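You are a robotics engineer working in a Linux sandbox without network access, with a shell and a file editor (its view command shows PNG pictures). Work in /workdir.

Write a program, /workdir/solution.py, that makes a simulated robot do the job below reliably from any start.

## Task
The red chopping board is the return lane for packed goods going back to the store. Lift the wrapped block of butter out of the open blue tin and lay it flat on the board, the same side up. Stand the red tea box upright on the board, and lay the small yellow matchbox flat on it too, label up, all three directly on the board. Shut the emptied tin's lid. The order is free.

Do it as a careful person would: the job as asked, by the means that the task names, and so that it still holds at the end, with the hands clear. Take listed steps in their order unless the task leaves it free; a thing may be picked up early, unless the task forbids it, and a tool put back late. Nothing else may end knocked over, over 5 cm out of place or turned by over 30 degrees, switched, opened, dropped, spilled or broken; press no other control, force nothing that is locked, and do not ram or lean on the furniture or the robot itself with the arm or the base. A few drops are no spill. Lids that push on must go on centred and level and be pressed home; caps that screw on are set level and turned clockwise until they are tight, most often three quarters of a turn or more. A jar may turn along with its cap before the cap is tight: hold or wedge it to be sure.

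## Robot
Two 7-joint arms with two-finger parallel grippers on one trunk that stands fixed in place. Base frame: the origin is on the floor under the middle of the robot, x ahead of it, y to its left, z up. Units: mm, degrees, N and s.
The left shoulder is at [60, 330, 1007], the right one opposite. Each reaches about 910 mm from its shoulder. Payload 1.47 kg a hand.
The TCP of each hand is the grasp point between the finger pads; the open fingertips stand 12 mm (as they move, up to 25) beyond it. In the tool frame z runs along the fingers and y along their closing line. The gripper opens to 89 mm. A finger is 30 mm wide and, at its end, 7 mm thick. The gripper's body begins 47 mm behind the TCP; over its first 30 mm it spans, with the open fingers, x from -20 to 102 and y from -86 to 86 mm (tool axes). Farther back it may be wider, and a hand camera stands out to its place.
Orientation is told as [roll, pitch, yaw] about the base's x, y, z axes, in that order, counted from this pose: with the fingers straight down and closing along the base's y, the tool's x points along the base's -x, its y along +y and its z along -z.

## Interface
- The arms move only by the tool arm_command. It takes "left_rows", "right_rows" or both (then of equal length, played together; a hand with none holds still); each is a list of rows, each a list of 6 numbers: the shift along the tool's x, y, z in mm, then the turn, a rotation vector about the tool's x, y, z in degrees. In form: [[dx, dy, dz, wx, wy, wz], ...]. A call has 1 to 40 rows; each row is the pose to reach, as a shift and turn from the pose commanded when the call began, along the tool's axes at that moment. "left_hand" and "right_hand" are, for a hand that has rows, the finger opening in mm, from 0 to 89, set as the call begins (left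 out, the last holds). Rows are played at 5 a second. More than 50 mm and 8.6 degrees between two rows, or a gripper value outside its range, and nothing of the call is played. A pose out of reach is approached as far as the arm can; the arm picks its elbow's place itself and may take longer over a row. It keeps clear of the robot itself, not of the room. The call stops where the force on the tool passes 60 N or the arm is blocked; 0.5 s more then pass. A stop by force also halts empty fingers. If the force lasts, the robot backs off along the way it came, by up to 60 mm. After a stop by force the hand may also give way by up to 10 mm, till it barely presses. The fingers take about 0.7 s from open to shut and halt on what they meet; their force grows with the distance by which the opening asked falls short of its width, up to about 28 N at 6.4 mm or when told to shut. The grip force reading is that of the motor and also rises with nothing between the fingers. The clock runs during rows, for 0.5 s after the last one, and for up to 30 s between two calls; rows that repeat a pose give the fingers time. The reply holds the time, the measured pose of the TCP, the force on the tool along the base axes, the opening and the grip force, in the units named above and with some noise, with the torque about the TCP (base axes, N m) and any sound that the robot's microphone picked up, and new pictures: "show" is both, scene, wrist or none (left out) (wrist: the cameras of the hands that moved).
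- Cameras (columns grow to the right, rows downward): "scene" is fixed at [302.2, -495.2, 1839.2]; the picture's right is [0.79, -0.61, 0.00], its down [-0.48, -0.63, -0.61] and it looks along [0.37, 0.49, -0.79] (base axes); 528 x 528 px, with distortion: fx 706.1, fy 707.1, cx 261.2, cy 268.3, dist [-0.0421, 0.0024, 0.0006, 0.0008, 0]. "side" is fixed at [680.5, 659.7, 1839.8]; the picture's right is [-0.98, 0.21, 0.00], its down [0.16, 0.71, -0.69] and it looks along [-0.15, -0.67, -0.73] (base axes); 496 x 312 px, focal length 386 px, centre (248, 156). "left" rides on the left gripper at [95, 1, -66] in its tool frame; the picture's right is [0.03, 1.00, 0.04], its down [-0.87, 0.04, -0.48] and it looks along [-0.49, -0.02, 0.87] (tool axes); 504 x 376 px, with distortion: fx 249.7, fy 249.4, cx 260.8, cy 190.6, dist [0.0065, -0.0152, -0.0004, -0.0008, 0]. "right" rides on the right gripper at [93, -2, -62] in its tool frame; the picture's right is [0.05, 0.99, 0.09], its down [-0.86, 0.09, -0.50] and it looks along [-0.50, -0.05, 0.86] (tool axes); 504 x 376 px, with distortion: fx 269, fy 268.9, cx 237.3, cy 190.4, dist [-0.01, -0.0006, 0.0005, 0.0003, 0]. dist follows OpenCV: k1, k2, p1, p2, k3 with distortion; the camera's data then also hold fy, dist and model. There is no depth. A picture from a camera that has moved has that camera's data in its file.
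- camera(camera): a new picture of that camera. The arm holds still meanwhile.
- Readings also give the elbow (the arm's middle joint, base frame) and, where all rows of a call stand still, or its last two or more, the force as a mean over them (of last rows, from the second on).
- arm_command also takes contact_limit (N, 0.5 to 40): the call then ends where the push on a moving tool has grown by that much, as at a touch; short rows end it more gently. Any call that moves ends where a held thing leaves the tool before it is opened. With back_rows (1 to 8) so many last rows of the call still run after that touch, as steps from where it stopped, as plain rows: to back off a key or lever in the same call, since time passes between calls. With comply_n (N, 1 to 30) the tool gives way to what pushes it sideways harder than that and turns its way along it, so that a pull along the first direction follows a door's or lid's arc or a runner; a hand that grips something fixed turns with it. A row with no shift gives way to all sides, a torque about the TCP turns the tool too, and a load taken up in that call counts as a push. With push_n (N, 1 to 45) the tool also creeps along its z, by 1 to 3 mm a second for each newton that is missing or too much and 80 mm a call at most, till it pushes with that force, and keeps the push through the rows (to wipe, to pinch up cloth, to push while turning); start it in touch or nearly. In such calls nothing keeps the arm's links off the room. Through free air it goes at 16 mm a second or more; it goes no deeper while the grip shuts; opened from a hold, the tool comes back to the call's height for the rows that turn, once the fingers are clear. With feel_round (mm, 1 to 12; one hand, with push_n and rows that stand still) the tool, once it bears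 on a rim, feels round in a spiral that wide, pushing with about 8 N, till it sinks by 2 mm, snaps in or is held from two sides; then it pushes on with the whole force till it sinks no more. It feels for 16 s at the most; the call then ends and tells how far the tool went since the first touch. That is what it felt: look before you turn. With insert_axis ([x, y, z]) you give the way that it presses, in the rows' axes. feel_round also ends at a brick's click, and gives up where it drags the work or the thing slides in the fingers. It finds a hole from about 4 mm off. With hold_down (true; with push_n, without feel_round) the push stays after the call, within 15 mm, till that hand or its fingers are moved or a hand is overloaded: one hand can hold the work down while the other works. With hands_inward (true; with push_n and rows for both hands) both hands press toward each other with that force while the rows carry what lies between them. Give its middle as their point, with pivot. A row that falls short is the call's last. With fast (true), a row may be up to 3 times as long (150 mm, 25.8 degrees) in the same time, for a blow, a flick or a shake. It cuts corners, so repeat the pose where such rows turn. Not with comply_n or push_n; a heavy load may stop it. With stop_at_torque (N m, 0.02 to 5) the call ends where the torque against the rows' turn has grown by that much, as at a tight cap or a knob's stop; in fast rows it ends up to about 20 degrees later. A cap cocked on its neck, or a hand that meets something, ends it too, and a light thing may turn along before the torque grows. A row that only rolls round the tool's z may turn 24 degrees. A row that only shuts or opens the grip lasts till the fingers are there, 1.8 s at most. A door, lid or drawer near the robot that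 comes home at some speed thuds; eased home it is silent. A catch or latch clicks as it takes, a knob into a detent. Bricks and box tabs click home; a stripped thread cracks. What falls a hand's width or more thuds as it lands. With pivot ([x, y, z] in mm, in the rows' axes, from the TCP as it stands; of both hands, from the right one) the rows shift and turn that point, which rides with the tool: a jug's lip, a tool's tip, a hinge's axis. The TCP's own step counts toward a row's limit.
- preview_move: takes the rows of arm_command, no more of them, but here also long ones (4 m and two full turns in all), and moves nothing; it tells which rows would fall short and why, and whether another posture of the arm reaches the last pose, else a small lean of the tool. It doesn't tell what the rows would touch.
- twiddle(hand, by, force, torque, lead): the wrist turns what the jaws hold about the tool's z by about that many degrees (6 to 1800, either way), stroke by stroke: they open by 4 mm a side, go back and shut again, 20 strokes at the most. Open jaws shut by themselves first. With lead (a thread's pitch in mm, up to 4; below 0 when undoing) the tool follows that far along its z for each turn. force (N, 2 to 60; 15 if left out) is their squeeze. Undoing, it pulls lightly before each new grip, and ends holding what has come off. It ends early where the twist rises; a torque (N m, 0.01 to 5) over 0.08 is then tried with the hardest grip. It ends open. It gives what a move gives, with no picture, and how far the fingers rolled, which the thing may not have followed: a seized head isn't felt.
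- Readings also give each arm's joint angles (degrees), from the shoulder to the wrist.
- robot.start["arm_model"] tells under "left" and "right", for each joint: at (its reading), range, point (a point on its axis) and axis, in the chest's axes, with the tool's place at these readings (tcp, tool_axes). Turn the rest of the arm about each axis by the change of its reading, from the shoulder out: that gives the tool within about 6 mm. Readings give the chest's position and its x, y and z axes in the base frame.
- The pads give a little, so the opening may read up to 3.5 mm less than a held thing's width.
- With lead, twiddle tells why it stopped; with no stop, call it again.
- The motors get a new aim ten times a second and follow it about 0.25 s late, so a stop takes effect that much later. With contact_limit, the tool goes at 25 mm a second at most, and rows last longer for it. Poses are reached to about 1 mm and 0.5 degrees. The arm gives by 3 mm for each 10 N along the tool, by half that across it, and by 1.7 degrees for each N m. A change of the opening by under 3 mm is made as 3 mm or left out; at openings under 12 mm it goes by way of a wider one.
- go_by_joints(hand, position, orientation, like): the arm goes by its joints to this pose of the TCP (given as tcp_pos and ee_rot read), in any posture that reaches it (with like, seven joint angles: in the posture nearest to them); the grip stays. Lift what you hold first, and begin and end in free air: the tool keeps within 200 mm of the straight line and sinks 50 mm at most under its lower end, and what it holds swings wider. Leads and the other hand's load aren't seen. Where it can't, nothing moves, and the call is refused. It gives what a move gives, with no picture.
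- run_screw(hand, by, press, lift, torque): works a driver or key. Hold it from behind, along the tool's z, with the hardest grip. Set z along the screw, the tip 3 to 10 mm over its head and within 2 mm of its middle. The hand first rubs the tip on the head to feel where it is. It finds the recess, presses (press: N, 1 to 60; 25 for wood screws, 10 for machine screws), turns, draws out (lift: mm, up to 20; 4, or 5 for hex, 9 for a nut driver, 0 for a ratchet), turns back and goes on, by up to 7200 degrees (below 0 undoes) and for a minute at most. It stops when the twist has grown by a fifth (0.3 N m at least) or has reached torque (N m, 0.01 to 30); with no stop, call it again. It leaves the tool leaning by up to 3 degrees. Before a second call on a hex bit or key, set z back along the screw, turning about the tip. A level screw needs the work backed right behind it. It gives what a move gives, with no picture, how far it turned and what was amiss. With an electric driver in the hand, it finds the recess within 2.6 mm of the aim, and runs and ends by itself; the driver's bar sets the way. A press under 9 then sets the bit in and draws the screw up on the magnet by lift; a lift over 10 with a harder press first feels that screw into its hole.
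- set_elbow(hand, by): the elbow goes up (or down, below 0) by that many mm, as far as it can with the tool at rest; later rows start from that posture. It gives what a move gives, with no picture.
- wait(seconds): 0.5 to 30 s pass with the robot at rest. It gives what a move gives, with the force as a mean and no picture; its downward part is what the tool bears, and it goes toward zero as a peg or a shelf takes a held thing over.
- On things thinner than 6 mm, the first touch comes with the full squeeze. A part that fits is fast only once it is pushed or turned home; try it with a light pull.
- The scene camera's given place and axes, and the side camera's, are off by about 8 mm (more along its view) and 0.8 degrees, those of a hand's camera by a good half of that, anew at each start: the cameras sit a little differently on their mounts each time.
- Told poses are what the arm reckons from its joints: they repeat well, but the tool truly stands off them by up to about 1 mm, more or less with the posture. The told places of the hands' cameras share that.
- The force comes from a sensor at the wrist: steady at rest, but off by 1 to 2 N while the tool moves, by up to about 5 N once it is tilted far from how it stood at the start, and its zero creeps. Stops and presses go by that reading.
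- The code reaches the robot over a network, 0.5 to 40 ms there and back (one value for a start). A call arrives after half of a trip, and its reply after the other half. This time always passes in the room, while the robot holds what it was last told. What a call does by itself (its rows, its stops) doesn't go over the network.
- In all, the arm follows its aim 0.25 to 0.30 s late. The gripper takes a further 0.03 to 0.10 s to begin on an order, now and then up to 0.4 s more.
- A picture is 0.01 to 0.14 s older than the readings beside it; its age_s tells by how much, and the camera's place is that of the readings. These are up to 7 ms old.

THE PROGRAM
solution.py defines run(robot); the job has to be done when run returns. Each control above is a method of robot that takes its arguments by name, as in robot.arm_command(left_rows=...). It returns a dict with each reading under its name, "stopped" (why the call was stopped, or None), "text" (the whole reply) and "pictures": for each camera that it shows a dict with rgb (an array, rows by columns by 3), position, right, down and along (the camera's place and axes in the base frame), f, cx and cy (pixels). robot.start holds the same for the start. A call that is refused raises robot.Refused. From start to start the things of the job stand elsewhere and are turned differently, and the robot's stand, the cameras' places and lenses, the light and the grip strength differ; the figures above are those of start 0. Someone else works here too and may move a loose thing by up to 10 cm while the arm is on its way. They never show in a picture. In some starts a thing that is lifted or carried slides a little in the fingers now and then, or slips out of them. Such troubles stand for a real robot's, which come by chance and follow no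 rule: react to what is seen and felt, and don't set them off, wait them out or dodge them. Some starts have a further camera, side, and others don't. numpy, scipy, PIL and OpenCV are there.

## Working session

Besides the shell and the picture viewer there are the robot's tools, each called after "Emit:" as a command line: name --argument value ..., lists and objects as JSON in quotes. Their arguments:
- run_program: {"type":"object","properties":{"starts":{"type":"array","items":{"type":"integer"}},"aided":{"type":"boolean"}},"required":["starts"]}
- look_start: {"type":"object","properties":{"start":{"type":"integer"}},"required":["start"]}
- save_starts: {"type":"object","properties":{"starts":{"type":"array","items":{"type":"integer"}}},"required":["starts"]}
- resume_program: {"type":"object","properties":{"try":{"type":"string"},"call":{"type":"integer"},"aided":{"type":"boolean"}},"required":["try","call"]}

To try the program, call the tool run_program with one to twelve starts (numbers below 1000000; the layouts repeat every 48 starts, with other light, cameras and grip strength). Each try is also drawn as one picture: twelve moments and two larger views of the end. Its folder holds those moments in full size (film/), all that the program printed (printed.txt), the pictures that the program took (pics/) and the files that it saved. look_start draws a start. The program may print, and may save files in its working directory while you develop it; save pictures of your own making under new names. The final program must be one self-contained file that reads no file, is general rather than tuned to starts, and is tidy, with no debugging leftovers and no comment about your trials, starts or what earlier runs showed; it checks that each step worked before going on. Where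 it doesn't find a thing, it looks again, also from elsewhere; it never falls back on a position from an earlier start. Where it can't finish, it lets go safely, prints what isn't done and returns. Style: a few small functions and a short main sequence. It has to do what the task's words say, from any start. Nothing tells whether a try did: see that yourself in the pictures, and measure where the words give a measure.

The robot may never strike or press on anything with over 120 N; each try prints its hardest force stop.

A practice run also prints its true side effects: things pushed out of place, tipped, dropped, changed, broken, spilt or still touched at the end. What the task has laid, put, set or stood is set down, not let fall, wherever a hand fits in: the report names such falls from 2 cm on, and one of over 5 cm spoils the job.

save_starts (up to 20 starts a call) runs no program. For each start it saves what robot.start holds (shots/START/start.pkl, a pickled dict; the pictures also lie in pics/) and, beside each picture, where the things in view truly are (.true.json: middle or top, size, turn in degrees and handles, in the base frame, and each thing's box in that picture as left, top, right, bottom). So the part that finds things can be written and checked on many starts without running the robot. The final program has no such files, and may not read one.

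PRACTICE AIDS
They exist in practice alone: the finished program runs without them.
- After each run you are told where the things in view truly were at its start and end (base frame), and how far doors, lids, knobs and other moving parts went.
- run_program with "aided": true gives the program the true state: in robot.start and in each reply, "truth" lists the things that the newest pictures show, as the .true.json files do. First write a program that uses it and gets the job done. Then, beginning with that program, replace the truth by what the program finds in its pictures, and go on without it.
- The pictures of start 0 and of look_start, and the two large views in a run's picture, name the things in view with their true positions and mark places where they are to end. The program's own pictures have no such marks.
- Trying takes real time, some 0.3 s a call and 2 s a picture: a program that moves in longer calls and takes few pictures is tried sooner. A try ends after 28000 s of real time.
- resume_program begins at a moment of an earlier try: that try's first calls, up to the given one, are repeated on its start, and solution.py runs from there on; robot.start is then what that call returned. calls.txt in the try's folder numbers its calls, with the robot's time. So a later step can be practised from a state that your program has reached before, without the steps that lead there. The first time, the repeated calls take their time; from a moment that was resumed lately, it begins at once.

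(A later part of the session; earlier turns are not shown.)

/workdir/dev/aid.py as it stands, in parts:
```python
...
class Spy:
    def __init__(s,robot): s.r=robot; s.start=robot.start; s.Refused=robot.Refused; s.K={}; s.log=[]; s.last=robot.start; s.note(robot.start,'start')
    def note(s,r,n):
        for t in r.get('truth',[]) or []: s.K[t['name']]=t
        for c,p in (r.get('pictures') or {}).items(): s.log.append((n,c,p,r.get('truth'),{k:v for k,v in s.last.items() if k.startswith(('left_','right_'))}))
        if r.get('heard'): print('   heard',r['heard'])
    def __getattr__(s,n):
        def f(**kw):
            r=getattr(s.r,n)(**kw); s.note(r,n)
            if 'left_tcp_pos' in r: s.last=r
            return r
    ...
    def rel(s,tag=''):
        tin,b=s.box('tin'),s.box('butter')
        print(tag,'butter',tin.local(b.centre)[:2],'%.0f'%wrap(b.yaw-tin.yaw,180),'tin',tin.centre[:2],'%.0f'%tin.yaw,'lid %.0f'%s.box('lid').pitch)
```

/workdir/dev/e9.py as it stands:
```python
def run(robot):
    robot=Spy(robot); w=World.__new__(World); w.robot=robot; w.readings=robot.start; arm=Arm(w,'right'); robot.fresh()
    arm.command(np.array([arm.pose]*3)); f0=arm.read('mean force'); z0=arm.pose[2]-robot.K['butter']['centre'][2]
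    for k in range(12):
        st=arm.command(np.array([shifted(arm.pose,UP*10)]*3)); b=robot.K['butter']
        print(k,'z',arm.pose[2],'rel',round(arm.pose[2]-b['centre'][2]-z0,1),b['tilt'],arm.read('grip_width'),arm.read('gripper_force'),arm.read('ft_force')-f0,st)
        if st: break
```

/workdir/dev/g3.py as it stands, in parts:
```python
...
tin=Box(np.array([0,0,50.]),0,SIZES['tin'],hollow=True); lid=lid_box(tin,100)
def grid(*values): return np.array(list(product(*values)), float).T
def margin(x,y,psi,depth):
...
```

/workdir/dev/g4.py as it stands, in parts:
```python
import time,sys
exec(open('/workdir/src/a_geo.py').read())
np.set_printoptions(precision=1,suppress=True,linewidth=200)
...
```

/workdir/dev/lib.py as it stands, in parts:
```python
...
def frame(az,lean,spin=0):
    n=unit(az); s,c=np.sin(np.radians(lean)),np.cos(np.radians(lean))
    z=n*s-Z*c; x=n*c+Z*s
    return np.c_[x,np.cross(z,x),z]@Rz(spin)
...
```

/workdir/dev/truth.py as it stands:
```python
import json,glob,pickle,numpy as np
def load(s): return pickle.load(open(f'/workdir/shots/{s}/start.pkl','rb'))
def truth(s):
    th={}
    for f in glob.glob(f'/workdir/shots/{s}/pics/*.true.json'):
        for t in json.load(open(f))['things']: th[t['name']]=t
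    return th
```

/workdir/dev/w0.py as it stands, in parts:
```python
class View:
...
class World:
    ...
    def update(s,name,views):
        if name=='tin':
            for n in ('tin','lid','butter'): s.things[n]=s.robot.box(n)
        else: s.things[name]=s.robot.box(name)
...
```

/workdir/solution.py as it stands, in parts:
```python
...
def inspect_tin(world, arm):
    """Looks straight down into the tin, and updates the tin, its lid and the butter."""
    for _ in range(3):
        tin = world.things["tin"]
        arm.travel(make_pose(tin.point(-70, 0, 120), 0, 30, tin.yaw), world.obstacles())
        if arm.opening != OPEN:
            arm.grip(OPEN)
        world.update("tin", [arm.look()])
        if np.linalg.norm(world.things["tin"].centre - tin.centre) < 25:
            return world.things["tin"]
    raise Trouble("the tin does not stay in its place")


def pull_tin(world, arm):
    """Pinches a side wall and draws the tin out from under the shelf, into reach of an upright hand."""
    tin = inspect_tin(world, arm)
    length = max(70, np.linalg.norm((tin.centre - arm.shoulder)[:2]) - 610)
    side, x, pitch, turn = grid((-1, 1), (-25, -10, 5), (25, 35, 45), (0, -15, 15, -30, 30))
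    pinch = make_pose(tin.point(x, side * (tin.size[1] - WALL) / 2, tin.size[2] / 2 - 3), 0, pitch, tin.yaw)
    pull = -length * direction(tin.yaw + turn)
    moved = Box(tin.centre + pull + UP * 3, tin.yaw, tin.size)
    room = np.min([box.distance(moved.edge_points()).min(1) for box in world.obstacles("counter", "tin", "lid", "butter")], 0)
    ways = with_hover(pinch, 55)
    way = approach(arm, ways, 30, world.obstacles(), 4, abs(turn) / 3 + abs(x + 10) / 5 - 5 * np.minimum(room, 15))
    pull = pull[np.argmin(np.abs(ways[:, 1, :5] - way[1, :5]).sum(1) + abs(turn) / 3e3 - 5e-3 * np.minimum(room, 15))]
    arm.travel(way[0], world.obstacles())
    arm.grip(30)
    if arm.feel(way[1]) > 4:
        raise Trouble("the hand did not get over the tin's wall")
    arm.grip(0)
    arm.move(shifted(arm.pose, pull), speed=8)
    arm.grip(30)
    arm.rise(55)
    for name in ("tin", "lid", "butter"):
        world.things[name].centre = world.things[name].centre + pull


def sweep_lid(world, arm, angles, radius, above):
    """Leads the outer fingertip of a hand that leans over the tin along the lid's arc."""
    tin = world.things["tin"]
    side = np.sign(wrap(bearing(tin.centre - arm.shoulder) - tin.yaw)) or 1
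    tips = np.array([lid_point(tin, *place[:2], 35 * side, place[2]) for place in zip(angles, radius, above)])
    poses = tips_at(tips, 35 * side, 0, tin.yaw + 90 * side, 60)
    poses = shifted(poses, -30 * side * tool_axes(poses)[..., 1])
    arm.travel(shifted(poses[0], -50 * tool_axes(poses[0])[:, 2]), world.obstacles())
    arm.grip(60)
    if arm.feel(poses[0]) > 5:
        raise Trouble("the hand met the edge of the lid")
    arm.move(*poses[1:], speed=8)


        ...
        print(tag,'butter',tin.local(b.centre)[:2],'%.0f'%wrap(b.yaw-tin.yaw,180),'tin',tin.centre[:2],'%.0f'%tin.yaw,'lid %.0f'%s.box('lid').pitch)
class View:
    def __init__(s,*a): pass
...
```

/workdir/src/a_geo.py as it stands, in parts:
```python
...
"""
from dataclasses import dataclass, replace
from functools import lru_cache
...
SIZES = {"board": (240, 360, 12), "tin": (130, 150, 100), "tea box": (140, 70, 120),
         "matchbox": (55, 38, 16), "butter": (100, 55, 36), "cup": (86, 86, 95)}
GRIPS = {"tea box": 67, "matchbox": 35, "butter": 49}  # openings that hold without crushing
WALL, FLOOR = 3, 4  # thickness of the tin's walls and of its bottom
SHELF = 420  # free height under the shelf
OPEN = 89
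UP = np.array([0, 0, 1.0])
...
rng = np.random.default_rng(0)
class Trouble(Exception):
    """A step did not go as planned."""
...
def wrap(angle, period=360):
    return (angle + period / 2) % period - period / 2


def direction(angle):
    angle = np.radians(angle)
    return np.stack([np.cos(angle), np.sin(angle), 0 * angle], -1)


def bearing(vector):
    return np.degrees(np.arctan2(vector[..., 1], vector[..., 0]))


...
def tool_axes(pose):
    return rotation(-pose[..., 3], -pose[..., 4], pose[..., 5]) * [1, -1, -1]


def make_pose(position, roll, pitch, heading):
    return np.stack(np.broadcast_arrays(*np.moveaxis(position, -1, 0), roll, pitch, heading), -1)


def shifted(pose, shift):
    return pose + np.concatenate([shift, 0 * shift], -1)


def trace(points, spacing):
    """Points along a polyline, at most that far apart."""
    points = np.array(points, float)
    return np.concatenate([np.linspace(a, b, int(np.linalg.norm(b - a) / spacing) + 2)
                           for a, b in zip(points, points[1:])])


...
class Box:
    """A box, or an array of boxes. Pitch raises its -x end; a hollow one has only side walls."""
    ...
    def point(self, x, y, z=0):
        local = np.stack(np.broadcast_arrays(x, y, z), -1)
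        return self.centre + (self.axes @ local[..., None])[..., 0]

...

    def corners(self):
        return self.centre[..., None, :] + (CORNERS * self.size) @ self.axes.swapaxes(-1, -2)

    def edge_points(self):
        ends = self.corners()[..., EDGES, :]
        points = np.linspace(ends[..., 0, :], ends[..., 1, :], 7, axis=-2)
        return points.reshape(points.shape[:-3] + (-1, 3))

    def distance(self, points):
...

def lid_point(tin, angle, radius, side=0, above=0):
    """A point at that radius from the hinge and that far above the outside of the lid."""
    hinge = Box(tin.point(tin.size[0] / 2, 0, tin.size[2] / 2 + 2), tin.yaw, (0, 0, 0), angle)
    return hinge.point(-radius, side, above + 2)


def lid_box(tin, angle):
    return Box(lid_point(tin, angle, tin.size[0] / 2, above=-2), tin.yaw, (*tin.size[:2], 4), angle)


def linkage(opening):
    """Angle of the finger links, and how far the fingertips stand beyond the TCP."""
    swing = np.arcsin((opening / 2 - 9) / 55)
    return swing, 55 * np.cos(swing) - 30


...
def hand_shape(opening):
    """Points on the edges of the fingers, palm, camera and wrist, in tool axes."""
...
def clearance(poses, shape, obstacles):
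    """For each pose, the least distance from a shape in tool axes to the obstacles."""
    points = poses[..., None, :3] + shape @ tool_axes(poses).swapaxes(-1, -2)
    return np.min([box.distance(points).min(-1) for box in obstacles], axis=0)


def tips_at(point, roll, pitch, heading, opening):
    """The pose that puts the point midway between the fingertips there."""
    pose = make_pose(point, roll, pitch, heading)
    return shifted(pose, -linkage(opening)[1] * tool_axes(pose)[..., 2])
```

```bash
cd /workdir && cp -r src dev/src_old1 && python - <<'E'
s=open('src/a_geo.py').read()
s=s.replace('''def trace(points''','''def backed(pose, distance):
    """The pose drawn back along the fingers."""
    return shifted(pose, -distance * tool_axes(pose)[..., 2])


def grid(*values):
    return np.array(list(product(*values)), float).T


def trace(points''')
s=s.replace('''    pose = make_pose(point, roll, pitch, heading)
    return shifted(pose, -linkage(opening)[1] * tool_axes(pose)[..., 2])
''','''    return backed(make_pose(point, roll, pitch, heading), linkage(opening)[1])


def carried(poses, box, goals):
    """The poses that stand to the goals as the given ones stand to the box."""
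    position = goals.point(*np.moveaxis(box.local(poses[..., :3]), -1, 0))
    return make_pose(position, poses[..., 3], poses[..., 4], poses[..., 5] + goals.yaw - box.yaw)


def room(boxes, obstacles):
    points = boxes.edge_points()
    return np.min([box.distance(points).min(-1) for box in obstacles], axis=0)


def inset(boxes, frame):
    """How far the boxes lie within the sides of the frame."""
    return (np.divide(frame.size, 2) - abs(frame.local(boxes.corners())))[..., :2].min((-1, -2))
''')
s=s.replace('''def grid(*values)''','''def from_above(poses, height):
    """Ways that come straight down to the poses."""
    return np.stack([shifted(poses, UP * height), poses], -2)


def grid(*values)''')
s=s.replace('''    def corners(self):''','''    def pick(self, index):
        return replace(self, centre=self.centre[index], yaw=self.yaw[index])

    def corners(self):''')
s=s.replace('''    return np.min([box.distance(points).min(-1) for box in obstacles], axis=0)


def tips_at''','''    return np.min([box.distance(points).min(-1) for box in obstacles], axis=0)


def tips_at''')
open('src/a_geo.py','w').write(s)
E
cat > src/c_arm.py <<'E'


# ---------------------------------------------------------------- arms

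def steps(way, speed=35):
    """One pose for each row along the waypoints. Going down is slow, to keep any knock soft."""
    poses = []
    for a, b in zip(way, way[1:]):
        count = max(np.linalg.norm((b - a)[:3]) / speed, (a[2] - b[2]) / 9, abs(b - a)[3:].sum() / 7)
        poses.extend(np.linspace(a, b, int(count) + 2)[1:])
    return np.array(poses)


class Arm:
    def __init__(self, world, name):
        self.world, self.robot, self.name = world, world.robot, name
        self.side = 1 if name == "left" else -1
        self.shoulder = np.array([60, 330 * self.side, 1007])
        self.opening = OPEN
        self.load = None  # points on the held thing, in tool axes
        self.camera_shift = np.zeros(3)

    def read(self, key):
        return np.array(self.world.readings[f"{self.name}_{key}"])

    @property
    def pose(self):
        """The measured pose, its heading counted the way the last joint is wound."""
        pose = np.r_[self.read("tcp_pos"), self.read("ee_rot") + [0, 0, 180]]
        wound = bearing(self.wrist(pose)) + self.side * self.read("joint angles")[6]
        pose[5] = wound + wrap(pose[5] - wound)
        return pose

    def wrist(self, poses):
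        return backed(poses, 247)[..., :3] - self.shoulder

    def unwound(self, ways):
        """The same ways with headings that begin within the range of the last joint."""
        first = ways[..., :1, :]
        twist = first[..., 5] - bearing(self.wrist(first))
        return ways + (wrap(twist) - twist)[..., None] * np.eye(6)[5]

    def slack(self, poses):
        """How far (mm or degrees) the poses lie within the arm's limits."""
        wrist = self.wrist(poses)
        along = (wrist * tool_axes(poses)[..., 2]).sum(-1)
        across = np.sqrt((wrist ** 2).sum(-1) - along ** 2) - 76
        return np.min([642 - np.hypot(along, across), np.hypot(wrist[..., 0], wrist[..., 1]) - 150,
                       178 - abs(poses[..., 5] - bearing(wrist))], axis=0)

    def clear_ways(self, ways, opening, obstacles, margin, cost=0):
        """Yields cost, index and poses of the ways that are in reach and clear, the cheapest first."""
        ways = self.unwound(ways)
        slack = self.slack(ways).min(1)
        cost = cost - np.minimum(slack, 30)
        for index in np.argsort(np.where(slack > 0, cost, np.inf))[:np.sum(slack > 0)]:
            if all(clearance(poses, hand_shape(opening), obstacles).min() > margin
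                   for poses in (ways[index], steps(ways[index], 10))):
                yield cost[index], index, ways[index]

    def best_way(self, *arguments):
        for found in self.clear_ways(*arguments):
            return found
        raise Trouble(f"the {self.name} hand has no room or reach")

    def command(self, poses, **options):
        here = self.pose
        axes = tool_axes(here)
        turns = Rotation.from_matrix(axes.T @ tool_axes(poses)).as_rotvec(degrees=True)
        options[f"{self.name}_rows"] = np.c_[(poses[:, :3] - here[:3]) @ axes, turns].tolist()
        self.world.readings = self.robot.arm_command(**options)
        return self.world.readings["stopped"]

    def move(self, *way, speed=35):
        """Goes through the waypoints, and raises Trouble if the hand does not get there."""
        poses = steps([self.pose, *way], speed)
        for first in range(0, len(poses), 24):
            part = poses[first:first + 24]
            stopped = self.command(part)
            miss = self.pose - part[-1]
            if stopped or np.linalg.norm(miss[:3]) > 10 or abs(wrap(miss[3:])).max() > 5:
                raise Trouble(stopped or f"the {self.name} hand did not reach its pose")

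    def feel(self, goal, limit=3):
        """Goes straight to the goal but stops at a touch. Returns the distance that was left."""
        for _ in range(6):
            here = self.pose
            poses = steps([here, goal], 5)
            stopped = self.command(poses[:40], contact_limit=limit)
            if np.linalg.norm((self.pose - here)[:3]) < 1.5 if stopped else len(poses) <= 40:
                break
        return np.linalg.norm((self.pose - goal)[:3])

    def grip(self, opening):
        if opening != self.opening:
            self.opening = opening
            self.command(np.array([self.pose] * 5), **{f"{self.name}_hand": opening})
        return self.read("grip_width")

    def rise(self, height):
        self.move(shifted(self.pose, UP * height), speed=15)

    def travel(self, goal, obstacles, opening=None):
        """Goes to the goal by the shortest of many ways that is in reach and clear of the obstacles."""
        start, goal = ends = np.r_[[self.pose], self.unwound(goal[None])]
        shape = hand_shape(self.opening)
        shape = shape if self.load is None else np.r_[shape, self.load]
        obstacles = obstacles + [arm.body() for arm in self.world.arms if arm is not self]
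        margin = min(20, clearance(ends, shape, obstacles).min() - 1)
        slack = min(0, self.slack(ends).min() - 1)
        detour = rng.uniform(0, 0.5, (600, 2, 1)) * (ends[::-1] - ends)
        detour[..., :3] += rng.uniform([-220, -180, 0], [60, 180, 260], (600, 2, 3))
        vias = ends + np.linspace(0, 1, 600)[:, None, None] * detour
        if self.load is None and np.linalg.norm((goal - start)[:2]) > 120:
            vias[..., 2] = np.maximum(vias[..., 2], self.world.counter + 200)
        ways = np.array([[start, *pair, goal] for pair in vias])
        for way in ways[np.argsort(np.linalg.norm(np.diff(ways[..., :3], axis=1), axis=2).sum(1))]:
            poses = steps(way, 15)
            if self.slack(poses).min() > slack and clearance(poses, shape, obstacles).min() > margin:
                self.move(*way[1:], speed=35 if self.load is None else 20)
                return self.grip(self.opening if opening is None else opening)
        raise Trouble(f"no clear way for the {self.name} hand")

    def park(self):
        goal = np.array([430, 350 * self.side, 1215, 0, 45, -15 * self.side])
        if np.linalg.norm(self.pose - goal) > 10:
            self.travel(goal, self.world.obstacles(), OPEN)

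    def take_over(self):
        """Sends the other hand out of the way."""
        for arm in self.world.arms:
            if arm is not self:
                arm.park()

    def body(self):
        """A box round the hand, for the other arm to keep clear of."""
        pose = self.pose
        return Box(pose[:3] + tool_axes(pose) @ [25, 0, -135], pose[5], (170, 180, 330), -pose[4])

    def look(self):
        return View(self.robot.camera(camera=self.name)["pictures"][self.name], self)
E
cat > src/d_carry.py <<'E'


# ---------------------------------------------------------------- carrying

def free_spots(world, name):
    """Places for a thing and their costs: on the board, or before it as a halt on the way there."""
    board, size = world.things["board"], SIZES[name]
    x, y, turn = grid(range(-190, 40, 15), range(-150, 151, 15), range(0, 360, 15))
    spots = Box(board.point(x, y, (size[2] - board.size[2]) / 2), board.yaw + turn, size)
    margin = inset(spots, board)
    on_board = margin > 18
    beside = board.local(spots.corners())[..., 0].max(1) < -board.size[0] / 2 - 15
    spots.centre[on_board, 2] += board.size[2]
    space = room(spots, world.obstacles(name, "counter", "board"))
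    from_tin = np.minimum(world.things["tin"].distance(spots.centre), 300)
    cost = np.where(on_board, 0.1 * x - np.minimum(margin, 35), 500 + 0.2 * abs(y)) - np.minimum(space, 70)
    usable = (on_board | beside) & (space > 25)
    return spots.pick(usable), (cost - (0.03 if name == "butter" else 0.3) * from_tin)[usable]


def set_down_way(world, arm, name, hold, spots, costs):
    """Cost, place and way for setting down the thing, when it is held at that pose."""
    poses = carried(hold, world.things[name], spots)
    aslant = abs(np.sin(np.radians(spots.yaw - bearing(spots.centre - arm.shoulder))))
    ways = np.stack([shifted(poses, UP * 25), poses, backed(poses, 90)], 1)
    cost, index, way = arm.best_way(ways, OPEN, world.obstacles(name, "counter", "board"), 15, costs + 15 * aslant)
    return cost, spots.pick(index), way


def choose_grasp(world, name):
    """The arm and the way to take a thing by its long sides that lead to the best place for it."""
    box, options = world.things[name], []
    spots = free_spots(world, name)
    pitch, flip = grid((0, 15, 30, 45), (0, 180))
    half = box.size[2] / 2
    height = np.maximum(half - 28, 3 - half + 15.5 * np.sin(np.radians(pitch)))
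    holds = tips_at(box.point(0, 0, height), 0, pitch, box.yaw + flip, box.size[1])
    holds = shifted(holds, direction(holds[:, 5]) * 10 * np.sin(np.radians(pitch))[:, None])
    ways = np.stack([backed(holds, 100), holds, shifted(holds, UP * 35)], 1)
    for arm in world.arms:
        for cost, index, way in arm.clear_ways(ways, OPEN, world.obstacles(name, "counter", "board"), 12, pitch):
            with suppress(Trouble):
                options.append((cost + set_down_way(world, arm, name, way[1], *spots)[0], arm, way))
    if not options:
        raise Trouble(f"no hand has room or reach to carry the {name}")
    return min(options, key=lambda option: option[0])[1:]


def close_on(world, arm, name):
    """Closes the fingers on a thing, which lines it up with them."""
    box, pose = world.things[name], arm.pose
    width = arm.grip(GRIPS[name])
    axes = tool_axes(pose)
    centre = box.centre - axes[:, 1] * ((box.centre - pose[:3]) @ axes[:, 1])
    world.things[name] = Box(centre, box.yaw + wrap(pose[5] - box.yaw, 180), box.size)
    arm.load = (world.things[name].edge_points() - pose[:3]) @ axes
    if not -5 < width - box.size[1] < 4 or arm.read("gripper_force") < 5:
        raise Trouble(f"the fingers did not close on the {name}")
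    return pose


def pick_up(world, name):
    """Takes a thing from the counter or the board. Returns the arm and the pose of its hold."""
    for _ in range(4):
        arm, way = choose_grasp(world, name)
        box = world.things[name]
        arm.take_over()
        arm.travel(way[0], world.obstacles(), OPEN)
        if world.update(name, arm) < 25:
            way = carried(way, box, world.things[name])
            arm.move(way[0])
            if arm.feel(way[1]) > 4:
                raise Trouble(f"the hand met something on its way to the {name}")
            hold = close_on(world, arm, name)
            arm.rise(35)
            return arm, hold
    raise Trouble(f"the {name} does not stay in its place")


def put_down(world, arm, name, hold):
    """Sets the held thing down until it touches, lets go and looks where it stands."""
    for _ in range(3):
        _, spot, way = set_down_way(world, arm, name, hold, *free_spots(world, name))
        arm.travel(way[0], world.obstacles(name))
        if world.update("board", arm) < 25:
            break
    if not 1 < arm.feel(shifted(way[1], -8 * UP)) < 30:
        raise Trouble(f"the {name} did not come down on a flat place")
    arm.load = None
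    arm.grip(OPEN)
    world.things[name] = spot
    arm.move(way[2], speed=15)
    world.update(name, arm)


def on_board(world, name):
    return inset(world.things[name], world.things["board"]) > 5


def bring_to_board(world, name):
    for _ in range(4):
        if on_board(world, name):
            return
        arm, hold = lift_butter(world) if name == "butter" and butter_in_tin(world) else pick_up(world, name)
        put_down(world, arm, name, hold)
    raise Trouble(f"the {name} did not get onto the board")
E
cat > src/e_tin.py <<'E'


# ---------------------------------------------------------------- the tin

def tin_arm(world):
    arm = min(world.arms, key=lambda arm: np.linalg.norm(world.things["tin"].centre - arm.shoulder))
    arm.take_over()
    return arm


def inspect_tin(world, arm):
    """Looks straight down at the tin, and updates it, its lid and what lies in it."""
    for _ in range(3):
        tin = world.things["tin"]
        arm.travel(make_pose(tin.point(-70, 0, 120), 0, 30, tin.yaw), world.obstacles(), OPEN)
        if world.update("tin", arm) < 25:
            if butter_in_tin(world):
                world.update("butter", arm)
            return world.things["tin"]
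    raise Trouble("the tin does not stay in its place")


def move_tin(world, shift):
    for name in ["lid", "tin"] + ["butter"] * butter_in_tin(world):
        world.things[name] = replace(world.things[name], centre=world.things[name].centre + shift)


def pull_tin(world, arm):
    """Pinches a side wall and draws the tin out from under the shelf, into reach of an upright hand."""
    tin = world.things["tin"]
    length = max(70, np.linalg.norm((tin.centre - arm.shoulder)[:2]) - 610)
    side, x, pitch, turn = grid((-1, 1), (-25, -10, 5), (25, 35, 45), (0, -15, 15, -30, 30))
    pinch = make_pose(tin.point(x, side * (tin.size[1] - WALL) / 2, tin.size[2] / 2 - 3), 0, pitch, tin.yaw)
    pulls = -length * direction(tin.yaw + turn)
    space = room(Box(tin.centre + pulls, tin.yaw, tin.size), world.obstacles("counter", "tin", "lid", "butter"))
    cost = abs(turn) / 3 + abs(x + 10) / 5 - 5 * np.minimum(space, 15)
    _, index, way = arm.best_way(from_above(pinch, 55), 30, world.obstacles(), 4, cost)
    if space[index] < 0:
        raise Trouble("there is no room before the tin")
    arm.travel(way[0], world.obstacles(), 30)
    if arm.feel(way[1]) > 4:
        raise Trouble("the hand did not get over the tin's wall")
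    arm.grip(0)
    world.tin_home = tin
    arm.move(shifted(arm.pose, pulls[index]), speed=8)
    move_tin(world, pulls[index])
    arm.grip(30)
    arm.rise(55)


def sweep_lid(world, arm, angles, radii, heights):
    """Leads the outer fingertip of a hand that leans over the tin along the lid's arc."""
    tin = world.things["tin"]
    tips = np.array([lid_point(tin, *place) for place in zip(angles, radii, heights)])
    ways = []
    for side in (1, -1):
        poses = tips_at(tips + 35 * side * direction(tin.yaw + 90), 35 * side, 0, tin.yaw + 90 * side, 60)
        poses = shifted(poses, -30 * side * tool_axes(poses)[..., 1])
        ways.append([backed(poses[0], 50), *poses])
    way = arm.best_way(np.array(ways), 60, world.obstacles("tin", "lid", "butter"), 10)[2]
    arm.travel(way[0], world.obstacles(), 60)
    if arm.feel(way[1]) > 5:
        raise Trouble("the hand met the edge of the lid")
    arm.move(*way[2:], speed=8)
    world.things["lid"] = lid_box(tin, angles[-1])


def open_lid(world, arm):
    sweep_lid(world, arm, (world.things["lid"].pitch, 101), (105, 105), (-25, -10))
    arm.move(backed(arm.pose, 50))


def shut_lid(world):
    arm = tin_arm(world)
    for _ in range(3):
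        inspect_tin(world, arm)
        angle = world.things["lid"].pitch
        if angle < 2:
            return
        angles = np.linspace(angle, 0, 8)
        sweep_lid(world, arm, angles, 110 + 0.08 * angles, 10 + 0.2 * angles)
        arm.feel(shifted(arm.pose, -25 * UP), limit=10)
        arm.rise(60)
    raise Trouble("the lid does not stay shut")


def push_tin_back(world):
    """Pushes the tin back to where it stood, with both fingers on its front."""
    arm = tin_arm(world)
    for _ in range(3):
        tin, home = inspect_tin(world, arm), world.tin_home
        if home is None or np.linalg.norm(tin.centre - home.centre) < 25:
            return
        touch = tips_at(tin.point(-tin.size[0] / 2 - 12, 0, -10), 0, 40, tin.yaw, OPEN)
        before = shifted(touch, -15 * direction(tin.yaw))
        way = np.array([*from_above(before, 90), touch, carried(touch, tin, home)])
        way = arm.best_way(way[None], OPEN, world.obstacles("tin", "lid"), 5)[2]
        arm.travel(way[0], world.obstacles())
        if arm.feel(way[1]) > 5:
            raise Trouble("the hand met something before the tin")
        arm.move(*way[2:], speed=6)
        move_tin(world, home.centre - tin.centre)
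        arm.move(backed(arm.pose, 60))
    raise Trouble("the tin did not go back to its place")
E
cat > src/f_butter.py <<'E'


# ---------------------------------------------------------------- the butter in the tin
# The hand fits round the butter only when it lies near the middle of the tin, along a diagonal.
# A place of the butter is (x, y, turn in radians) in the axes of the tin.

def butter_in_tin(world):
    return bool(abs(world.things["tin"].local(world.things["butter"].centre))[:2].max() < 70)


def awkwardness(places, across=12, turn=26):
    """Below 1 where the fingertips just get round the butter."""
    offset = ((places[..., 0] + 1j * places[..., 1]) / np.exp(1j * places[..., 2])).imag
    return np.hypot(offset / across, (abs(wrap(np.degrees(places[..., 2]), 180)) - 38) / turn)


def jam(places):
    """How far the butter would reach into a wall."""
    cos, sin = abs(np.cos(places[..., 2])), abs(np.sin(places[..., 2]))
    extent = np.stack([cos, sin], -1) * SIZES["butter"][0] + np.stack([sin, cos], -1) * SIZES["butter"][1]
    return (abs(places[..., :2]) + (extent - SIZES["tin"][:2]) / 2 + WALL).max(-1)


def depths(places, points):
    """The points (complex) in the axes of the butter, and how deep they lie under its ends and sides."""
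    local = (points - (places[..., 0] + 1j * places[..., 1])[..., None]) / np.exp(1j * places[..., 2:])
    return local, np.stack([SIZES["butter"][0] / 2 - abs(local.real), SIZES["butter"][1] / 2 - abs(local.imag)])


def slide(places, points, step, friction=0.5, gyration=54):
    """Where the butter gets to when fingertip points that have taken a small step push it aside."""
    local, depth = depths(places, points)
    each, deepest = np.arange(len(places)), depth.min(0).argmax(1)
    lever, depth, turn = local[each, deepest], depth[:, each, deepest], np.exp(1j * places[:, 2])
    normal = 1e-9 - np.where(depth[0] < depth[1], np.sign(lever.real), 1j * np.sign(lever.imag))
    depth, lever, drag = np.maximum(depth.min(0), 0), lever / normal / gyration, (step / turn / normal).imag
    a, b = -lever.imag, lever.real
    rub = ((1 + a * a) * drag - a * b * depth) / np.maximum((1 + b * b) * depth - a * b * drag, 1e-6)
    rub = np.clip(rub, -friction, friction)
    push = depth / np.maximum(1 + a * (a + b * rub), 0.5)
    shift = push * (1 + 1j * rub) * normal * turn
    return places + np.stack([shift.real, shift.imag, push * (a + b * rub) / gyration], -1)


def strokes(world, arm):
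    """Yields openings and ways for strokes just under the butter's top that touch nothing else.

    The fingers are either shut, or one of them stays outside the wall.
    """
    tin, obstacles = world.things["tin"], world.obstacles("butter", "counter")
    height = world.things["butter"].top - tin.centre[2] - 7
    for (opening, lean, side), heading in product(((0, 30, 0), (46, 18, 1), (46, 18, -1)), range(0, 360, 10)):
        x, y, roll = rng.uniform(-1, 1, (3, 700)) * [[55], [65], [lean]]
        poses = tips_at(tin.point(x, y, height), roll, 0, tin.yaw + heading, opening)
        poses = arm.unwound(shifted(poses, side * (opening / 2 + 3.5) * tool_axes(poses)[..., 1])[:, None])[:, 0]
        poses = poses[(arm.slack(poses) > 3) & (clearance(poses, hand_shape(opening)[::3], [tin]) > 3)]
        poses = poses[clearance(poses, hand_shape(opening), obstacles) > 3]
        if len(poses) > 1:
            ways = poses[rng.integers(len(poses), size=(1000, 2))]
            length = np.linalg.norm(ways[:, 1] - ways[:, 0], axis=1)
            ways = ways[(length > 12) & (length < 65)][:120]
            yield from ((opening, way) for way in ways[clearance(ways.mean(1), hand_shape(opening), [tin]) > 3])


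def plan_push(place, tips, ahead):
    """Awkwardness to be reached, stroke and share of it, looking that many further strokes ahead."""
    gap = -depths(place, tips[:, 0])[1].min(0).max(1)
    chosen = np.flatnonzero((gap > 3) & (gap < 25))
    start, travel = tips[chosen, 0], tips[chosen, 1] - tips[chosen, 0]
    places, shares = [np.tile(place, (len(chosen), 1))], np.linspace(0.05, 1, 20)
    for share in shares:
        places.append(slide(places[-1], start + share * travel, travel.mean(1) / len(shares)))
    places = np.stack(places[1:], 1)
    stroke, step = np.nonzero((np.maximum.accumulate(jam(places), 1) < max(1, jam(place)))
                              & (abs((places - place) / [5, 5, 0.07]).max(-1) > 1))
    places = places[stroke, step]
    if len(places) == 0:
        return np.inf, None, None
    costs = awkwardness(places)
    if ahead and costs.min() > 0.6:
        order = np.argsort(awkwardness(places, 25, 20) + np.maximum(places[:, 0] - 8, 0) / 25)
        distinct = np.unique(np.round((places[order] - place) / [12, 12, 0.17]), axis=0, return_index=True)[1]
        for index in order[np.sort(distinct)[:12]]:
            costs[index] = min(costs[index], max(plan_push(places[index], tips, ahead - 1)[0], 0.4) + 0.15)
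    best = costs.argmin()
    return costs[best], chosen[stroke[best]], shares[step[best]]


def push_butter(world, arm):
    tin, butter = world.things["tin"], world.things["butter"]
    found = list(strokes(world, arm))
    if not found:
        raise Trouble("no finger gets down beside the butter")
    openings, ways = map(np.array, zip(*found))
    x, y, side = grid((-15.5, -5, 5, 15.5), (0, 7), (1, -1))
    ends = np.stack(np.broadcast_arrays(x, side * (openings[:, None] / 2 + y), linkage(openings[:, None])[1] - 3), -1)
    tips = tin.local(ways[..., None, :3] + ends[:, None] @ tool_axes(ways).swapaxes(-1, -2)) @ [1, 1j, 0]
    _, index, share = plan_push(np.r_[tin.local(butter.centre)[:2], np.radians(butter.yaw - tin.yaw)], tips, 1)
    if index is None:
        raise Trouble("no finger gets down beside the butter")
    start, end = ways[index]
    arm.travel(shifted(start, UP * 90), world.obstacles(), int(openings[index]))
    if arm.feel(start) < 3:
        arm.move(start + share * (end - start), speed=3)
        arm.move(arm.pose + min(1, 2 / np.linalg.norm((end - start)[:2])) * (start - end))
    arm.rise(90)


def butter_holds(world, depth, opening, along, across, twist):
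    """Ways down round the butter, their costs, and where closing the fingers would put the butter."""
    tin, butter = world.things["tin"], world.things["butter"]
    x, y, twist, flip = grid(along, across, twist, (0, 180))
    holds = tips_at(butter.point(x, y, butter.size[2] / 2 - depth), 0, 0, butter.yaw + flip + twist, opening)
    held = Box(butter.point(x, y) - x[:, None] * direction(butter.yaw + twist), butter.yaw + twist, butter.size)
    fits = inset(held, tin) > WALL - 1
    return from_above(holds[fits], 75 + depth), (abs(x) + abs(y) + abs(twist) / 3)[fits], held.pick(fits)


def centre_butter(world, arm):
    """Nips the top of the butter and turns it to a diagonal. Tells whether the fingers had room."""
    tin, butter = world.things["tin"], world.things["butter"]
    goal = Box(np.r_[tin.centre[:2], butter.centre[2]], butter.yaw, butter.size)
    turn = wrap(butter.yaw - tin.yaw, 180)
    goal.yaw += np.copysign(39, turn) - turn
    for opening in (66, 74, 82):
        ways, costs, held = butter_holds(world, 7, opening, range(-20, 21, 4), range(-10, 11, 2), range(-30, 31, 5))
        for _, index, way in arm.clear_ways(ways, opening, world.obstacles(), 2.5, costs):
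            end = carried(way[1], held.pick(index), goal)
            if clearance(end, hand_shape(66), world.obstacles("butter")) > 2.5 and arm.slack(end) > 0:
                arm.travel(way[0], world.obstacles(), opening)
                if arm.feel(way[1]) < 3:
                    arm.grip(GRIPS["butter"])
                    arm.move(shifted(way[1], 2 * UP), shifted(end, 2 * UP), end, speed=4)
                    arm.grip(66)
                arm.rise(85)
                return True
    return False


def grasp_butter(world, arm):
    """Takes a deep hold on the butter if there is room for one, and returns its pose."""
    for depth, opening in ((18, 68), (15, 66)):
        ways, costs, held = butter_holds(world, depth, opening, range(-9, 10, 3), range(-4, 5, 2), range(-12, 13, 3))
        for _, index, way in arm.clear_ways(ways, opening, world.obstacles(), 2.5, costs):
            if inset(held.pick(index), world.things["tin"]) > WALL + 2:
                arm.travel(way[0], world.obstacles(), opening)
                if arm.feel(way[1]) > 4:
                    raise Trouble("the hand met something on its way to the butter")
                return close_on(world, arm, "butter")


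def lift_butter(world):
    """Makes room round the butter and lifts it out of the tin. Returns the arm and the pose of its hold."""
    arm = tin_arm(world)
    for _ in range(16):
        inspect_tin(world, arm)
        if world.tin_home is None:
            pull_tin(world, arm)
        elif world.things["lid"].pitch < 96:
            open_lid(world, arm)
        elif (hold := grasp_butter(world, arm)) is not None:
            arm.rise(world.things["tin"].size[2] + 15)
            return arm, hold
        elif not centre_butter(world, arm):
            push_butter(world, arm)
    raise Trouble("the fingers find no room round the butter")
E
python - <<'E'
s=open('/workdir/src/a_geo.py').read()
s=s.replace("from dataclasses import","from contextlib import suppress\nfrom dataclasses import")
s=s.replace("def lid_point(tin, angle, radius, side=0, above=0):","def lid_point(tin, angle, radius, above):").replace("hinge.point(-radius, side, above + 2)","hinge.point(-radius, 0, above + 2)").replace("tin.size[0] / 2, above=-2)","tin.size[0] / 2, -2)")
open('/workdir/src/a_geo.py','w').write(s)
E
python dev/stats.py
```

```text
 0 by  -8 tin   1 lid  88 B [728. 259.] T [717. -92.] dT [823, 652] dC [667, 716] tea [533. -60.] mb [462. 287.] cup  bt [ -0. -10.  62.]
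 1 by  37 tin  16 lid 103 B [749. 262.] T [728. -81.] dT [571, 905] dC [434, 937] tea [558. -62.] mb [673. 504.] cup  bt [ -3. -16.   1.]
 2 by  47 tin -14 lid  87 B [797. 131.] T [ 742. -200.] dT [597, 944] dC [469, 965] tea [613. -52.] mb [745. 413.] cup  bt [-13.   1.  89.]
 3 by   2 tin   5 lid  79 B [767. -38.] T [ 676. -335.] dT [897, 627] dC [784, 668] tea [538. -46.] mb [594. 197.] cup [540. 310.] bt [-6. -5. 56.]
 4 by   5 tin  -4 lid  88 B [790. 118.] T [ 741. -197.] dT [834, 722] dC [704, 762] tea [ 578. -218.] mb [532. 126.] cup  bt [ 5. -7. 43.]
 5 by  -4 tin   6 lid  78 B [721. 155.] T [ 672. -178.] dT [815, 607] dC [676, 670] tea [ 506. -141.] mb [501. 401.] cup  bt [  5. -13.  -7.]
 6 by  35 tin  15 lid  99 B [742. 207.] T [707. -83.] dT [566, 875] dC [451, 899] tea [509.  47.] mb [504. 225.] cup  bt [-16.   2. -72.]
7 missing
 8 by  -1 tin   4 lid  81 B [766. 157.] T [ 697. -153.] dT [804, 655] dC [699, 727] tea [510.  45.] mb [564. 233.] cup  bt [-8. -5. -3.]
 9 by  -1 tin -11 lid  77 B [803. 104.] T [ 718. -225.] dT [866, 660] dC [755, 734] tea [511. -44.] mb [520. 129.] cup  bt [ -5.  -4. -18.]
10 by -10 tin   2 lid 100 B [762. 138.] T [ 735. -153.] dT [881, 639] dC [752, 662] tea [522. 171.] mb [508. 301.] cup  bt [-1. 14. -7.]
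11 by  -7 tin  -5 lid  87 B [802. 180.] T [ 758. -144.] dT [880, 681] dC [757, 736] tea [561. 134.] mb [515. 421.] cup  bt [-16.  -7.  82.]
12 by  -5 tin  14 lid  80 B [719. 288.] T [718. -52.] dT [788, 685] dC [633, 744] tea [541.  22.] mb [420. 332.] cup  bt [ 2. 17. -5.]
13 by -12 tin  19 lid  81 B [724. 190.] T [ 716. -113.] dT [852, 620] dC [708, 648] tea [535. -49.] mb [471. 340.] cup  bt [ -5. -16. -36.]
14 by -50 tin   7 lid  93 B [734. 321.] T [720.  10.] dT [966, 463] dC [875, 523] tea [514. 288.] mb [475. 398.] cup  bt [  7.  14. -65.]
15 by  -6 tin   2 lid  91 B [719. 195.] T [ 678. -120.] dT [795, 618] dC [668, 680] tea [479.  31.] mb [515. 290.] cup  bt [  6. -22.  -2.]
16 by   2 tin  -2 lid  81 B [779. 117.] T [ 724. -199.] dT [838, 688] dC [711, 735] tea [ 523. -149.] mb [494. 321.] cup  bt [ -5. -14. -28.]
17 by   5 tin -14 lid  97 B [676. 137.] T [ 689. -276.] dT [848, 660] dC [595, 672] tea [ 506. -201.] mb [498. 257.] cup  bt [-3. 16. 34.]
18 by   6 tin -23 lid  79 B [793.  50.] T [ 705. -296.] dT [868, 680] dC [733, 743] tea [ 549. -181.] mb [530. 273.] cup  bt [ -0.  11. -76.]
19 by -33 tin  -4 lid 103 B [805.  92.] T [ 706. -210.] dT [983, 476] dC [921, 546] tea [533. -21.] mb [638. 341.] cup  bt [12. 17. 80.]
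20 by -13 tin  18 lid  97 B [721. 257.] T [685. -85.] dT [816, 595] dC [689, 682] tea [501. 129.] mb [610. 565.] cup  bt [ -8.   7. -50.]
21 by -12 tin  12 lid  99 B [677. 332.] T [685.   1.] dT [770, 638] dC [623, 709] tea [530. -58.] mb [453. 504.] cup  bt [  1. -12. -29.]
22 by   8 tin   4 lid  88 B [764.  99.] T [ 669. -250.] dT [800, 661] dC [673, 747] tea [510. -26.] mb [580. 137.] cup  bt [ -2.  12. -53.]
23 by  -4 tin   9 lid  85 B [738. 224.] T [ 720. -112.] dT [815, 671] dC [665, 724] tea [540. -37.] mb [511. 337.] cup  bt [ -8. -13.  61.]
24 by -13 tin  -8 lid  85 B [744. 241.] T [716. -69.] dT [836, 630] dC [715, 690] tea [489.  34.] mb [476. 461.] cup  bt [-4. 17. 21.]
25 by -17 tin  -2 lid 104 B [757. 220.] T [759. -70.] dT [894, 647] dC [756, 664] tea [510. 339.] mb [627. 440.] cup  bt [  0.  -1. -43.]
26 by   2 tin   4 lid 102 B [783.  49.] T [ 701. -252.] dT [855, 657] dC [748, 711] tea [ 538. -196.] mb [516.  15.] cup  bt [ 1. -1.  1.]
27 by   6 tin   7 lid 102 B [767. 105.] T [ 674. -192.] dT [774, 663] dC [683, 741] tea [534.  85.] mb [601. 337.] cup  bt [ 0. -0. 25.]
28 by   2 tin  10 lid  85 B [755.  78.] T [ 679. -268.] dT [851, 634] dC [709, 697] tea [561. -68.] mb [520.  64.] cup  bt [  8. -15. -78.]
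29 by -19 tin  17 lid  80 B [749. 354.] T [803.  36.] dT [903, 718] dC [730, 736] tea [569. 104.] mb [562. 247.] cup  bt [ -3.  15. -58.]
30 by   1 tin  -3 lid  96 B [794.  41.] T [ 750. -293.] dT [924, 696] dC [767, 712] tea [581.  -5.] mb [555. 206.] cup  bt [ 1. 10. 11.]
31 by -58 tin   2 lid  79 B [734. 325.] T [750. -20.] dT [1028, 450] dC [907, 482] tea [576.  65.] mb [437. 371.] cup  bt [-19.   5.  89.]
32 by   3 tin   1 lid  85 B [734. 207.] T [ 679. -126.] dT [752, 668] dC [627, 748] tea [529. -78.] mb [425. 494.] cup  bt [ -1. -16. -52.]
33 by  -7 tin  16 lid  85 B [641. 333.] T [747. -57.] dT [826, 698] dC [559, 711] tea [591.  24.] mb [385. 517.] cup  bt [ -4.  14. -10.]
34 by   0 tin   1 lid  98 B [752. 123.] T [ 666. -168.] dT [784, 627] dC [695, 703] tea [495.  17.] mb [510. 336.] cup  bt [  3. -20.   4.]
35 by  13 tin  -5 lid  97 B [779. -10.] T [ 702. -307.] dT [838, 718] dC [716, 749] tea [537. 103.] mb [577. 257.] cup  bt [-16.   7.  71.]
```

```bash
cd /workdir && cat > src/g_main.py <<'E'


# ---------------------------------------------------------------- the job

def touch_board(world):
    """Finds the height of the counter by touching the board."""
    board = world.things["board"]
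    y, turn = grid(range(-120, 121, 20), range(-60, 61, 20))
    ways = from_above(tips_at(board.point(-65, y, 6), 0, 35, board.yaw + turn, OPEN), 70)
    options = []
    for arm in world.arms:
        with suppress(Trouble):
            cost, _, way = arm.best_way(ways, OPEN, world.obstacles("board", "counter"), 35, abs(y) / 20 + abs(turn) / 5)
            options.append((cost, arm, way))
    if not options:
        raise Trouble("no hand reaches the board")
    _, arm, way = min(options, key=lambda option: option[0])
    arm.travel(way[0], world.obstacles(), OPEN)
    if not 1 < arm.feel(shifted(way[1], -25 * UP), limit=4) < 55:
        raise Trouble("the hand did not find the top of the board")
    lowest = (arm.pose[2] + hand_shape(OPEN) @ tool_axes(arm.pose)[2]).min()
    world.set_counter(lowest + 1 - board.size[2])
    arm.rise(70)
    world.update("board", arm)


def clear_hands(world):
    """Sets down whatever is held, lets go and parks both hands."""
    for arm in world.arms:
        with suppress(Trouble, world.robot.Refused):
            if arm.read("gripper_force") > 5:
                if arm.load is not None:
                    arm.feel(shifted(arm.pose, -200 * UP))
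                arm.grip(min(OPEN, int(arm.read("grip_width")) + 16))
            arm.load = None
            if arm.pose[2] < world.counter + 160:
                arm.rise(min(100, world.counter + 165 - arm.pose[2]))
        with suppress(Trouble, world.robot.Refused):
            arm.park()


def attempt(world, step, *arguments):
    """Does a step; after trouble it clears the hands, looks round and tries again."""
    for _ in range(4):
        try:
            step(world, *arguments)
            return True
        except (Trouble, world.robot.Refused) as trouble:
            print(f"{step.__name__}: {trouble}")
            clear_hands(world)
            with suppress(Trouble):
                world.survey()
    return False


def left_undone(world):
    undone = [f"the {name} is not on the board" for name in GRIPS if not on_board(world, name)]
    if world.things["lid"].pitch > 2:
        undone.append("the lid is not shut")
    if world.tin_home and np.linalg.norm(world.things["tin"].centre - world.tin_home.centre) > 40:
        undone.append("the tin is not back in its place")
    return undone


def run(robot):
    world = World(robot)
    clear_hands(world)
    if not (attempt(world, World.survey) and attempt(world, touch_board)):
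        print("Nothing is done: the things were not found.")
        return
    for _ in range(2):
        for name in ("tea box", "matchbox", "butter"):
            attempt(world, bring_to_board, name)
        if not butter_in_tin(world):
            attempt(world, shut_lid)
        attempt(world, push_tin_back)
        clear_hands(world)
        attempt(world, World.survey)
        if not left_undone(world):
            print("Done.")
            return
    print("Not done:", "; ".join(left_undone(world)))
E
cat > dev/w0.py <<'E'

class View:
    def __init__(s,*a): pass
class World:
    def __init__(s,robot):
        s.robot=robot; s.readings=robot.start; s.arms=[Arm(s,'left'),Arm(s,'right')]; s.things={}; s.counter=900; s.tin_home=None
    def survey(s):
        for c in s.robot.start['pictures']: s.robot.camera(camera=c)
        for n in ('board','tin','lid','butter','tea box','matchbox','cup'):
            if s.robot.box(n) is not None: s.things[n]=s.robot.box(n)
        s.counter=s.things['board'].centre[2]-6
    def set_counter(s,z): print('touch error %.1f'%(z-s.counter))
    def update(s,name,arm):
        arm.look(); old=s.things[name]
        if name=='board': s.robot.camera(camera='scene')
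        for n in (('tin','lid') if name=='tin' else (name,)): s.things[n]=s.robot.box(n)
        d=np.linalg.norm(old.centre-s.things[name].centre)
        if d>8 and name!='butter': print('  %s moved %.0f'%(name,d))
        if name=='butter' and butter_in_tin(s): s.robot.rel('  ')
        return d
    def obstacles(s,*without):
        all_=dict(s.things,counter=Box(UP*(s.counter-500),0,(4000,4000,1000)))
        if 'board' in s.things:
            b=s.things['board']; all_['shelf']=Box(b.point(260,0,SHELF+294),b.yaw,(600,1400,600))
        if 'tin' in s.things:
            all_['back']=Box((s.tin_home or s.things['tin']).centre+260*direction(b.yaw),b.yaw,(260,450,700))
        return [v for k,v in all_.items() if k not in without]
def _tr(f):
    def g(*a,**k):
        r=f(*a,**k)
        if r is not False and not (r is None and f.__name__=='grasp_butter'): print(f.__name__,*[x.name if isinstance(x,Arm) else x for x in a if isinstance(x,(str,Arm))],'t=%.0f call %d'%(a[0].readings['time_s'],a[0].robot.n))
        return r
    g.__name__=f.__name__; return g
for _n in 'pick_up put_down pull_tin open_lid push_butter centre_butter grasp_butter shut_lid push_tin_back'.split(): globals()[_n]=_tr(globals()[_n])
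_run=run
def run(robot):
    spy=Spy(robot)
    try: _run(spy)
    finally: pickle.dump(spy.log,open('log.pkl','wb'))
E
python - <<'E'
s=open('/workdir/dev/aid.py').read()
s=s[:s.index('class View:')]
s=s.replace("s.log=[];","s.log=[]; s.n=0;").replace("r=getattr(s.r,n)(**kw);","r=getattr(s.r,n)(**kw); s.n+=1;").replace("r.get('truth'),{k:v","r.get('truth'),dict(s.K),{k:v")
open('/workdir/dev/aid.py','w').write(s)
E
cat > dev/aided.sh <<'E'
#!/bin/bash
cd /workdir; cat src/a_geo.py src/c_arm.py src/d_carry.py src/e_tin.py src/f_butter.py src/g_main.py dev/aid.py dev/w0.py > solution.py; python -c "import ast;ast.parse(open('solution.py').read())"
E
chmod +x dev/aided.sh; dev/aided.sh; cat dev/aid.py | head -20; df -h /workdir | tail -1; du -sh runs
```

```text
# ======== practice aid: truth instead of vision, logging
import pickle
np.set_printoptions(precision=1,suppress=True,linewidth=200)
class Spy:
    def __init__(s,robot): s.r=robot; s.start=robot.start; s.Refused=robot.Refused; s.K={}; s.log=[]; s.last=robot.start; s.note(robot.start,'start')
    def note(s,r,n):
        for t in r.get('truth',[]) or []: s.K[t['name']]=t
        for c,p in (r.get('pictures') or {}).items(): s.log.append((n,c,p,r.get('truth'),{k:v for k,v in s.last.items() if k.startswith(('left_','right_'))}))
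        if r.get('heard'): print('   heard',r['heard'])
    def __getattr__(s,n):
        def f(**kw):
            r=getattr(s.r,n)(**kw); s.note(r,n)
            if 'left_tcp_pos' in r: s.last=r
            return r
        return f
    def fresh(s):
        for c in ('scene','side','right','left'):
            tr=s.r.camera(camera=c).get('truth',[]) or []
            for t in tr: s.K[t['name']]=t
/dev/vda        252G  1.8G   80G   3% /
228M	runsTraceback (most recent call last):
  File "<stdin>", line 2, in <module>
ValueError: substring not found
```

Emit:
run_program --starts '[0]' --aided true

```text
start 0: the program crashed; ended at 41 s after 21 calls; force stops 0; side effects: tea box is still touched; picture: runs/018_start0/film.png
truly, at the start (base frame, mm): butter middle [696.0, -201.0, 924.0], turned 56.0 degrees; chopping board middle [757.0, 155.0, 908.0], turned 172.0 degrees; tea box middle [519.0, -134.0, 962.0], turned 106.0 degrees; matchbox middle [497.0, 220.0, 910.0], turned -96.0 degrees; pantry tin lid middle [763.0, -198.0, 1069.0], turned to 88.6 degrees (shut 0.0, open 105.0); matchbox tray middle [497.0, 220.0, 907.0], slid to 0.0 (shut 0.0, open 38.0)
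truly, at the end (base frame, mm): butter middle [696.0, -201.0, 924.0], turned 56.0 degrees; chopping board middle [757.0, 155.0, 908.0], turned 172.0 degrees; tea box middle [519.0, -134.0, 996.0], turned 105.0 degrees; matchbox middle [497.0, 220.0, 910.0], turned -96.0 degrees; pantry tin lid middle [763.0, -198.0, 1069.0], turned to 88.6 degrees (shut 0.0, open 105.0); pantry tin middle [697.0, -191.0, 952.0], turned -96.0 degrees; matchbox tray middle [497.0, 220.0, 907.0], slid to 0.0 (shut 0.0, open 38.0); thermos flask middle [889.0, -313.0, 1039.0], turned -134.0 degrees; lid middle [889.0, -313.0, 1184.0], turned -134.0 degrees
truly, parts that move: pantry tin lid turns from 0 (shut) to 105 (open) degrees: 88.6 at the start, 88.6 to 88.6 on the way, 88.6 at the end; matchbox tray slides from 0 (shut) to 38 (open) mm: 0 at the start, 0 to 0 on the way, 0 at the end
touch error 0.8
Traceback (most recent call last):
  File "solution.py", line 860, in run
    try: _run(spy)
         ~~~~^^^^^
  File "solution.py", line 781, in run
    attempt(world, bring_to_board, name)
    ~~~~~~~^^^^^^^^^^^^^^^^^^^^^^^^^^^^^
  File "solution.py", line 754, in attempt
    step(world, *arguments)
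    ~~~~^^^^^^^^^^^^^^^^^^^
  File "solution.py", line 436, in bring_to_board
    arm, hold = lift_butter(world) if name == "butter" and butter_in_tin(world) else pick_up(world, name)
                                                                                     ~~~~~~~^^^^^^^^^^^^^
  File "solution.py", line 853, in g
    if r is not False and not (r is None and f.__name__=='grasp_butter'): print(f.__name__,*[x.name if isinstance(x,Arm) else x for x in a if isinstance(x,(str,Arm))],'t=%.0f call %d'%(a[0].readings['time_s'],a[0].robot.n))
                                                                                                                                                                       ~~~~~~~~~~~~~~~~^~~~~~~~~~~~~~~~~~~~~~~~~~~~~~~~~~~~~~~
TypeError: %d format: a real number is required, not function
```

```bash
cd /workdir && python - <<'E'
s=open('/workdir/dev/aid.py').read()
s=s.replace("s.log=[];","s.log=[]; s.n=0;").replace("r=getattr(s.r,n)(**kw);","r=getattr(s.r,n)(**kw); s.n+=1;").replace("r.get('truth'),{k:v","r.get('truth'),dict(s.K),{k:v")
open('/workdir/dev/aid.py','w').write(s)
E
dev/aided.sh; wc -l src/*
```

```text
  191 src/a_geo.py
  141 src/c_arm.py
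  106 src/d_carry.py
  104 src/e_tin.py
  166 src/f_butter.py
   82 src/g_main.py
  790 total
```

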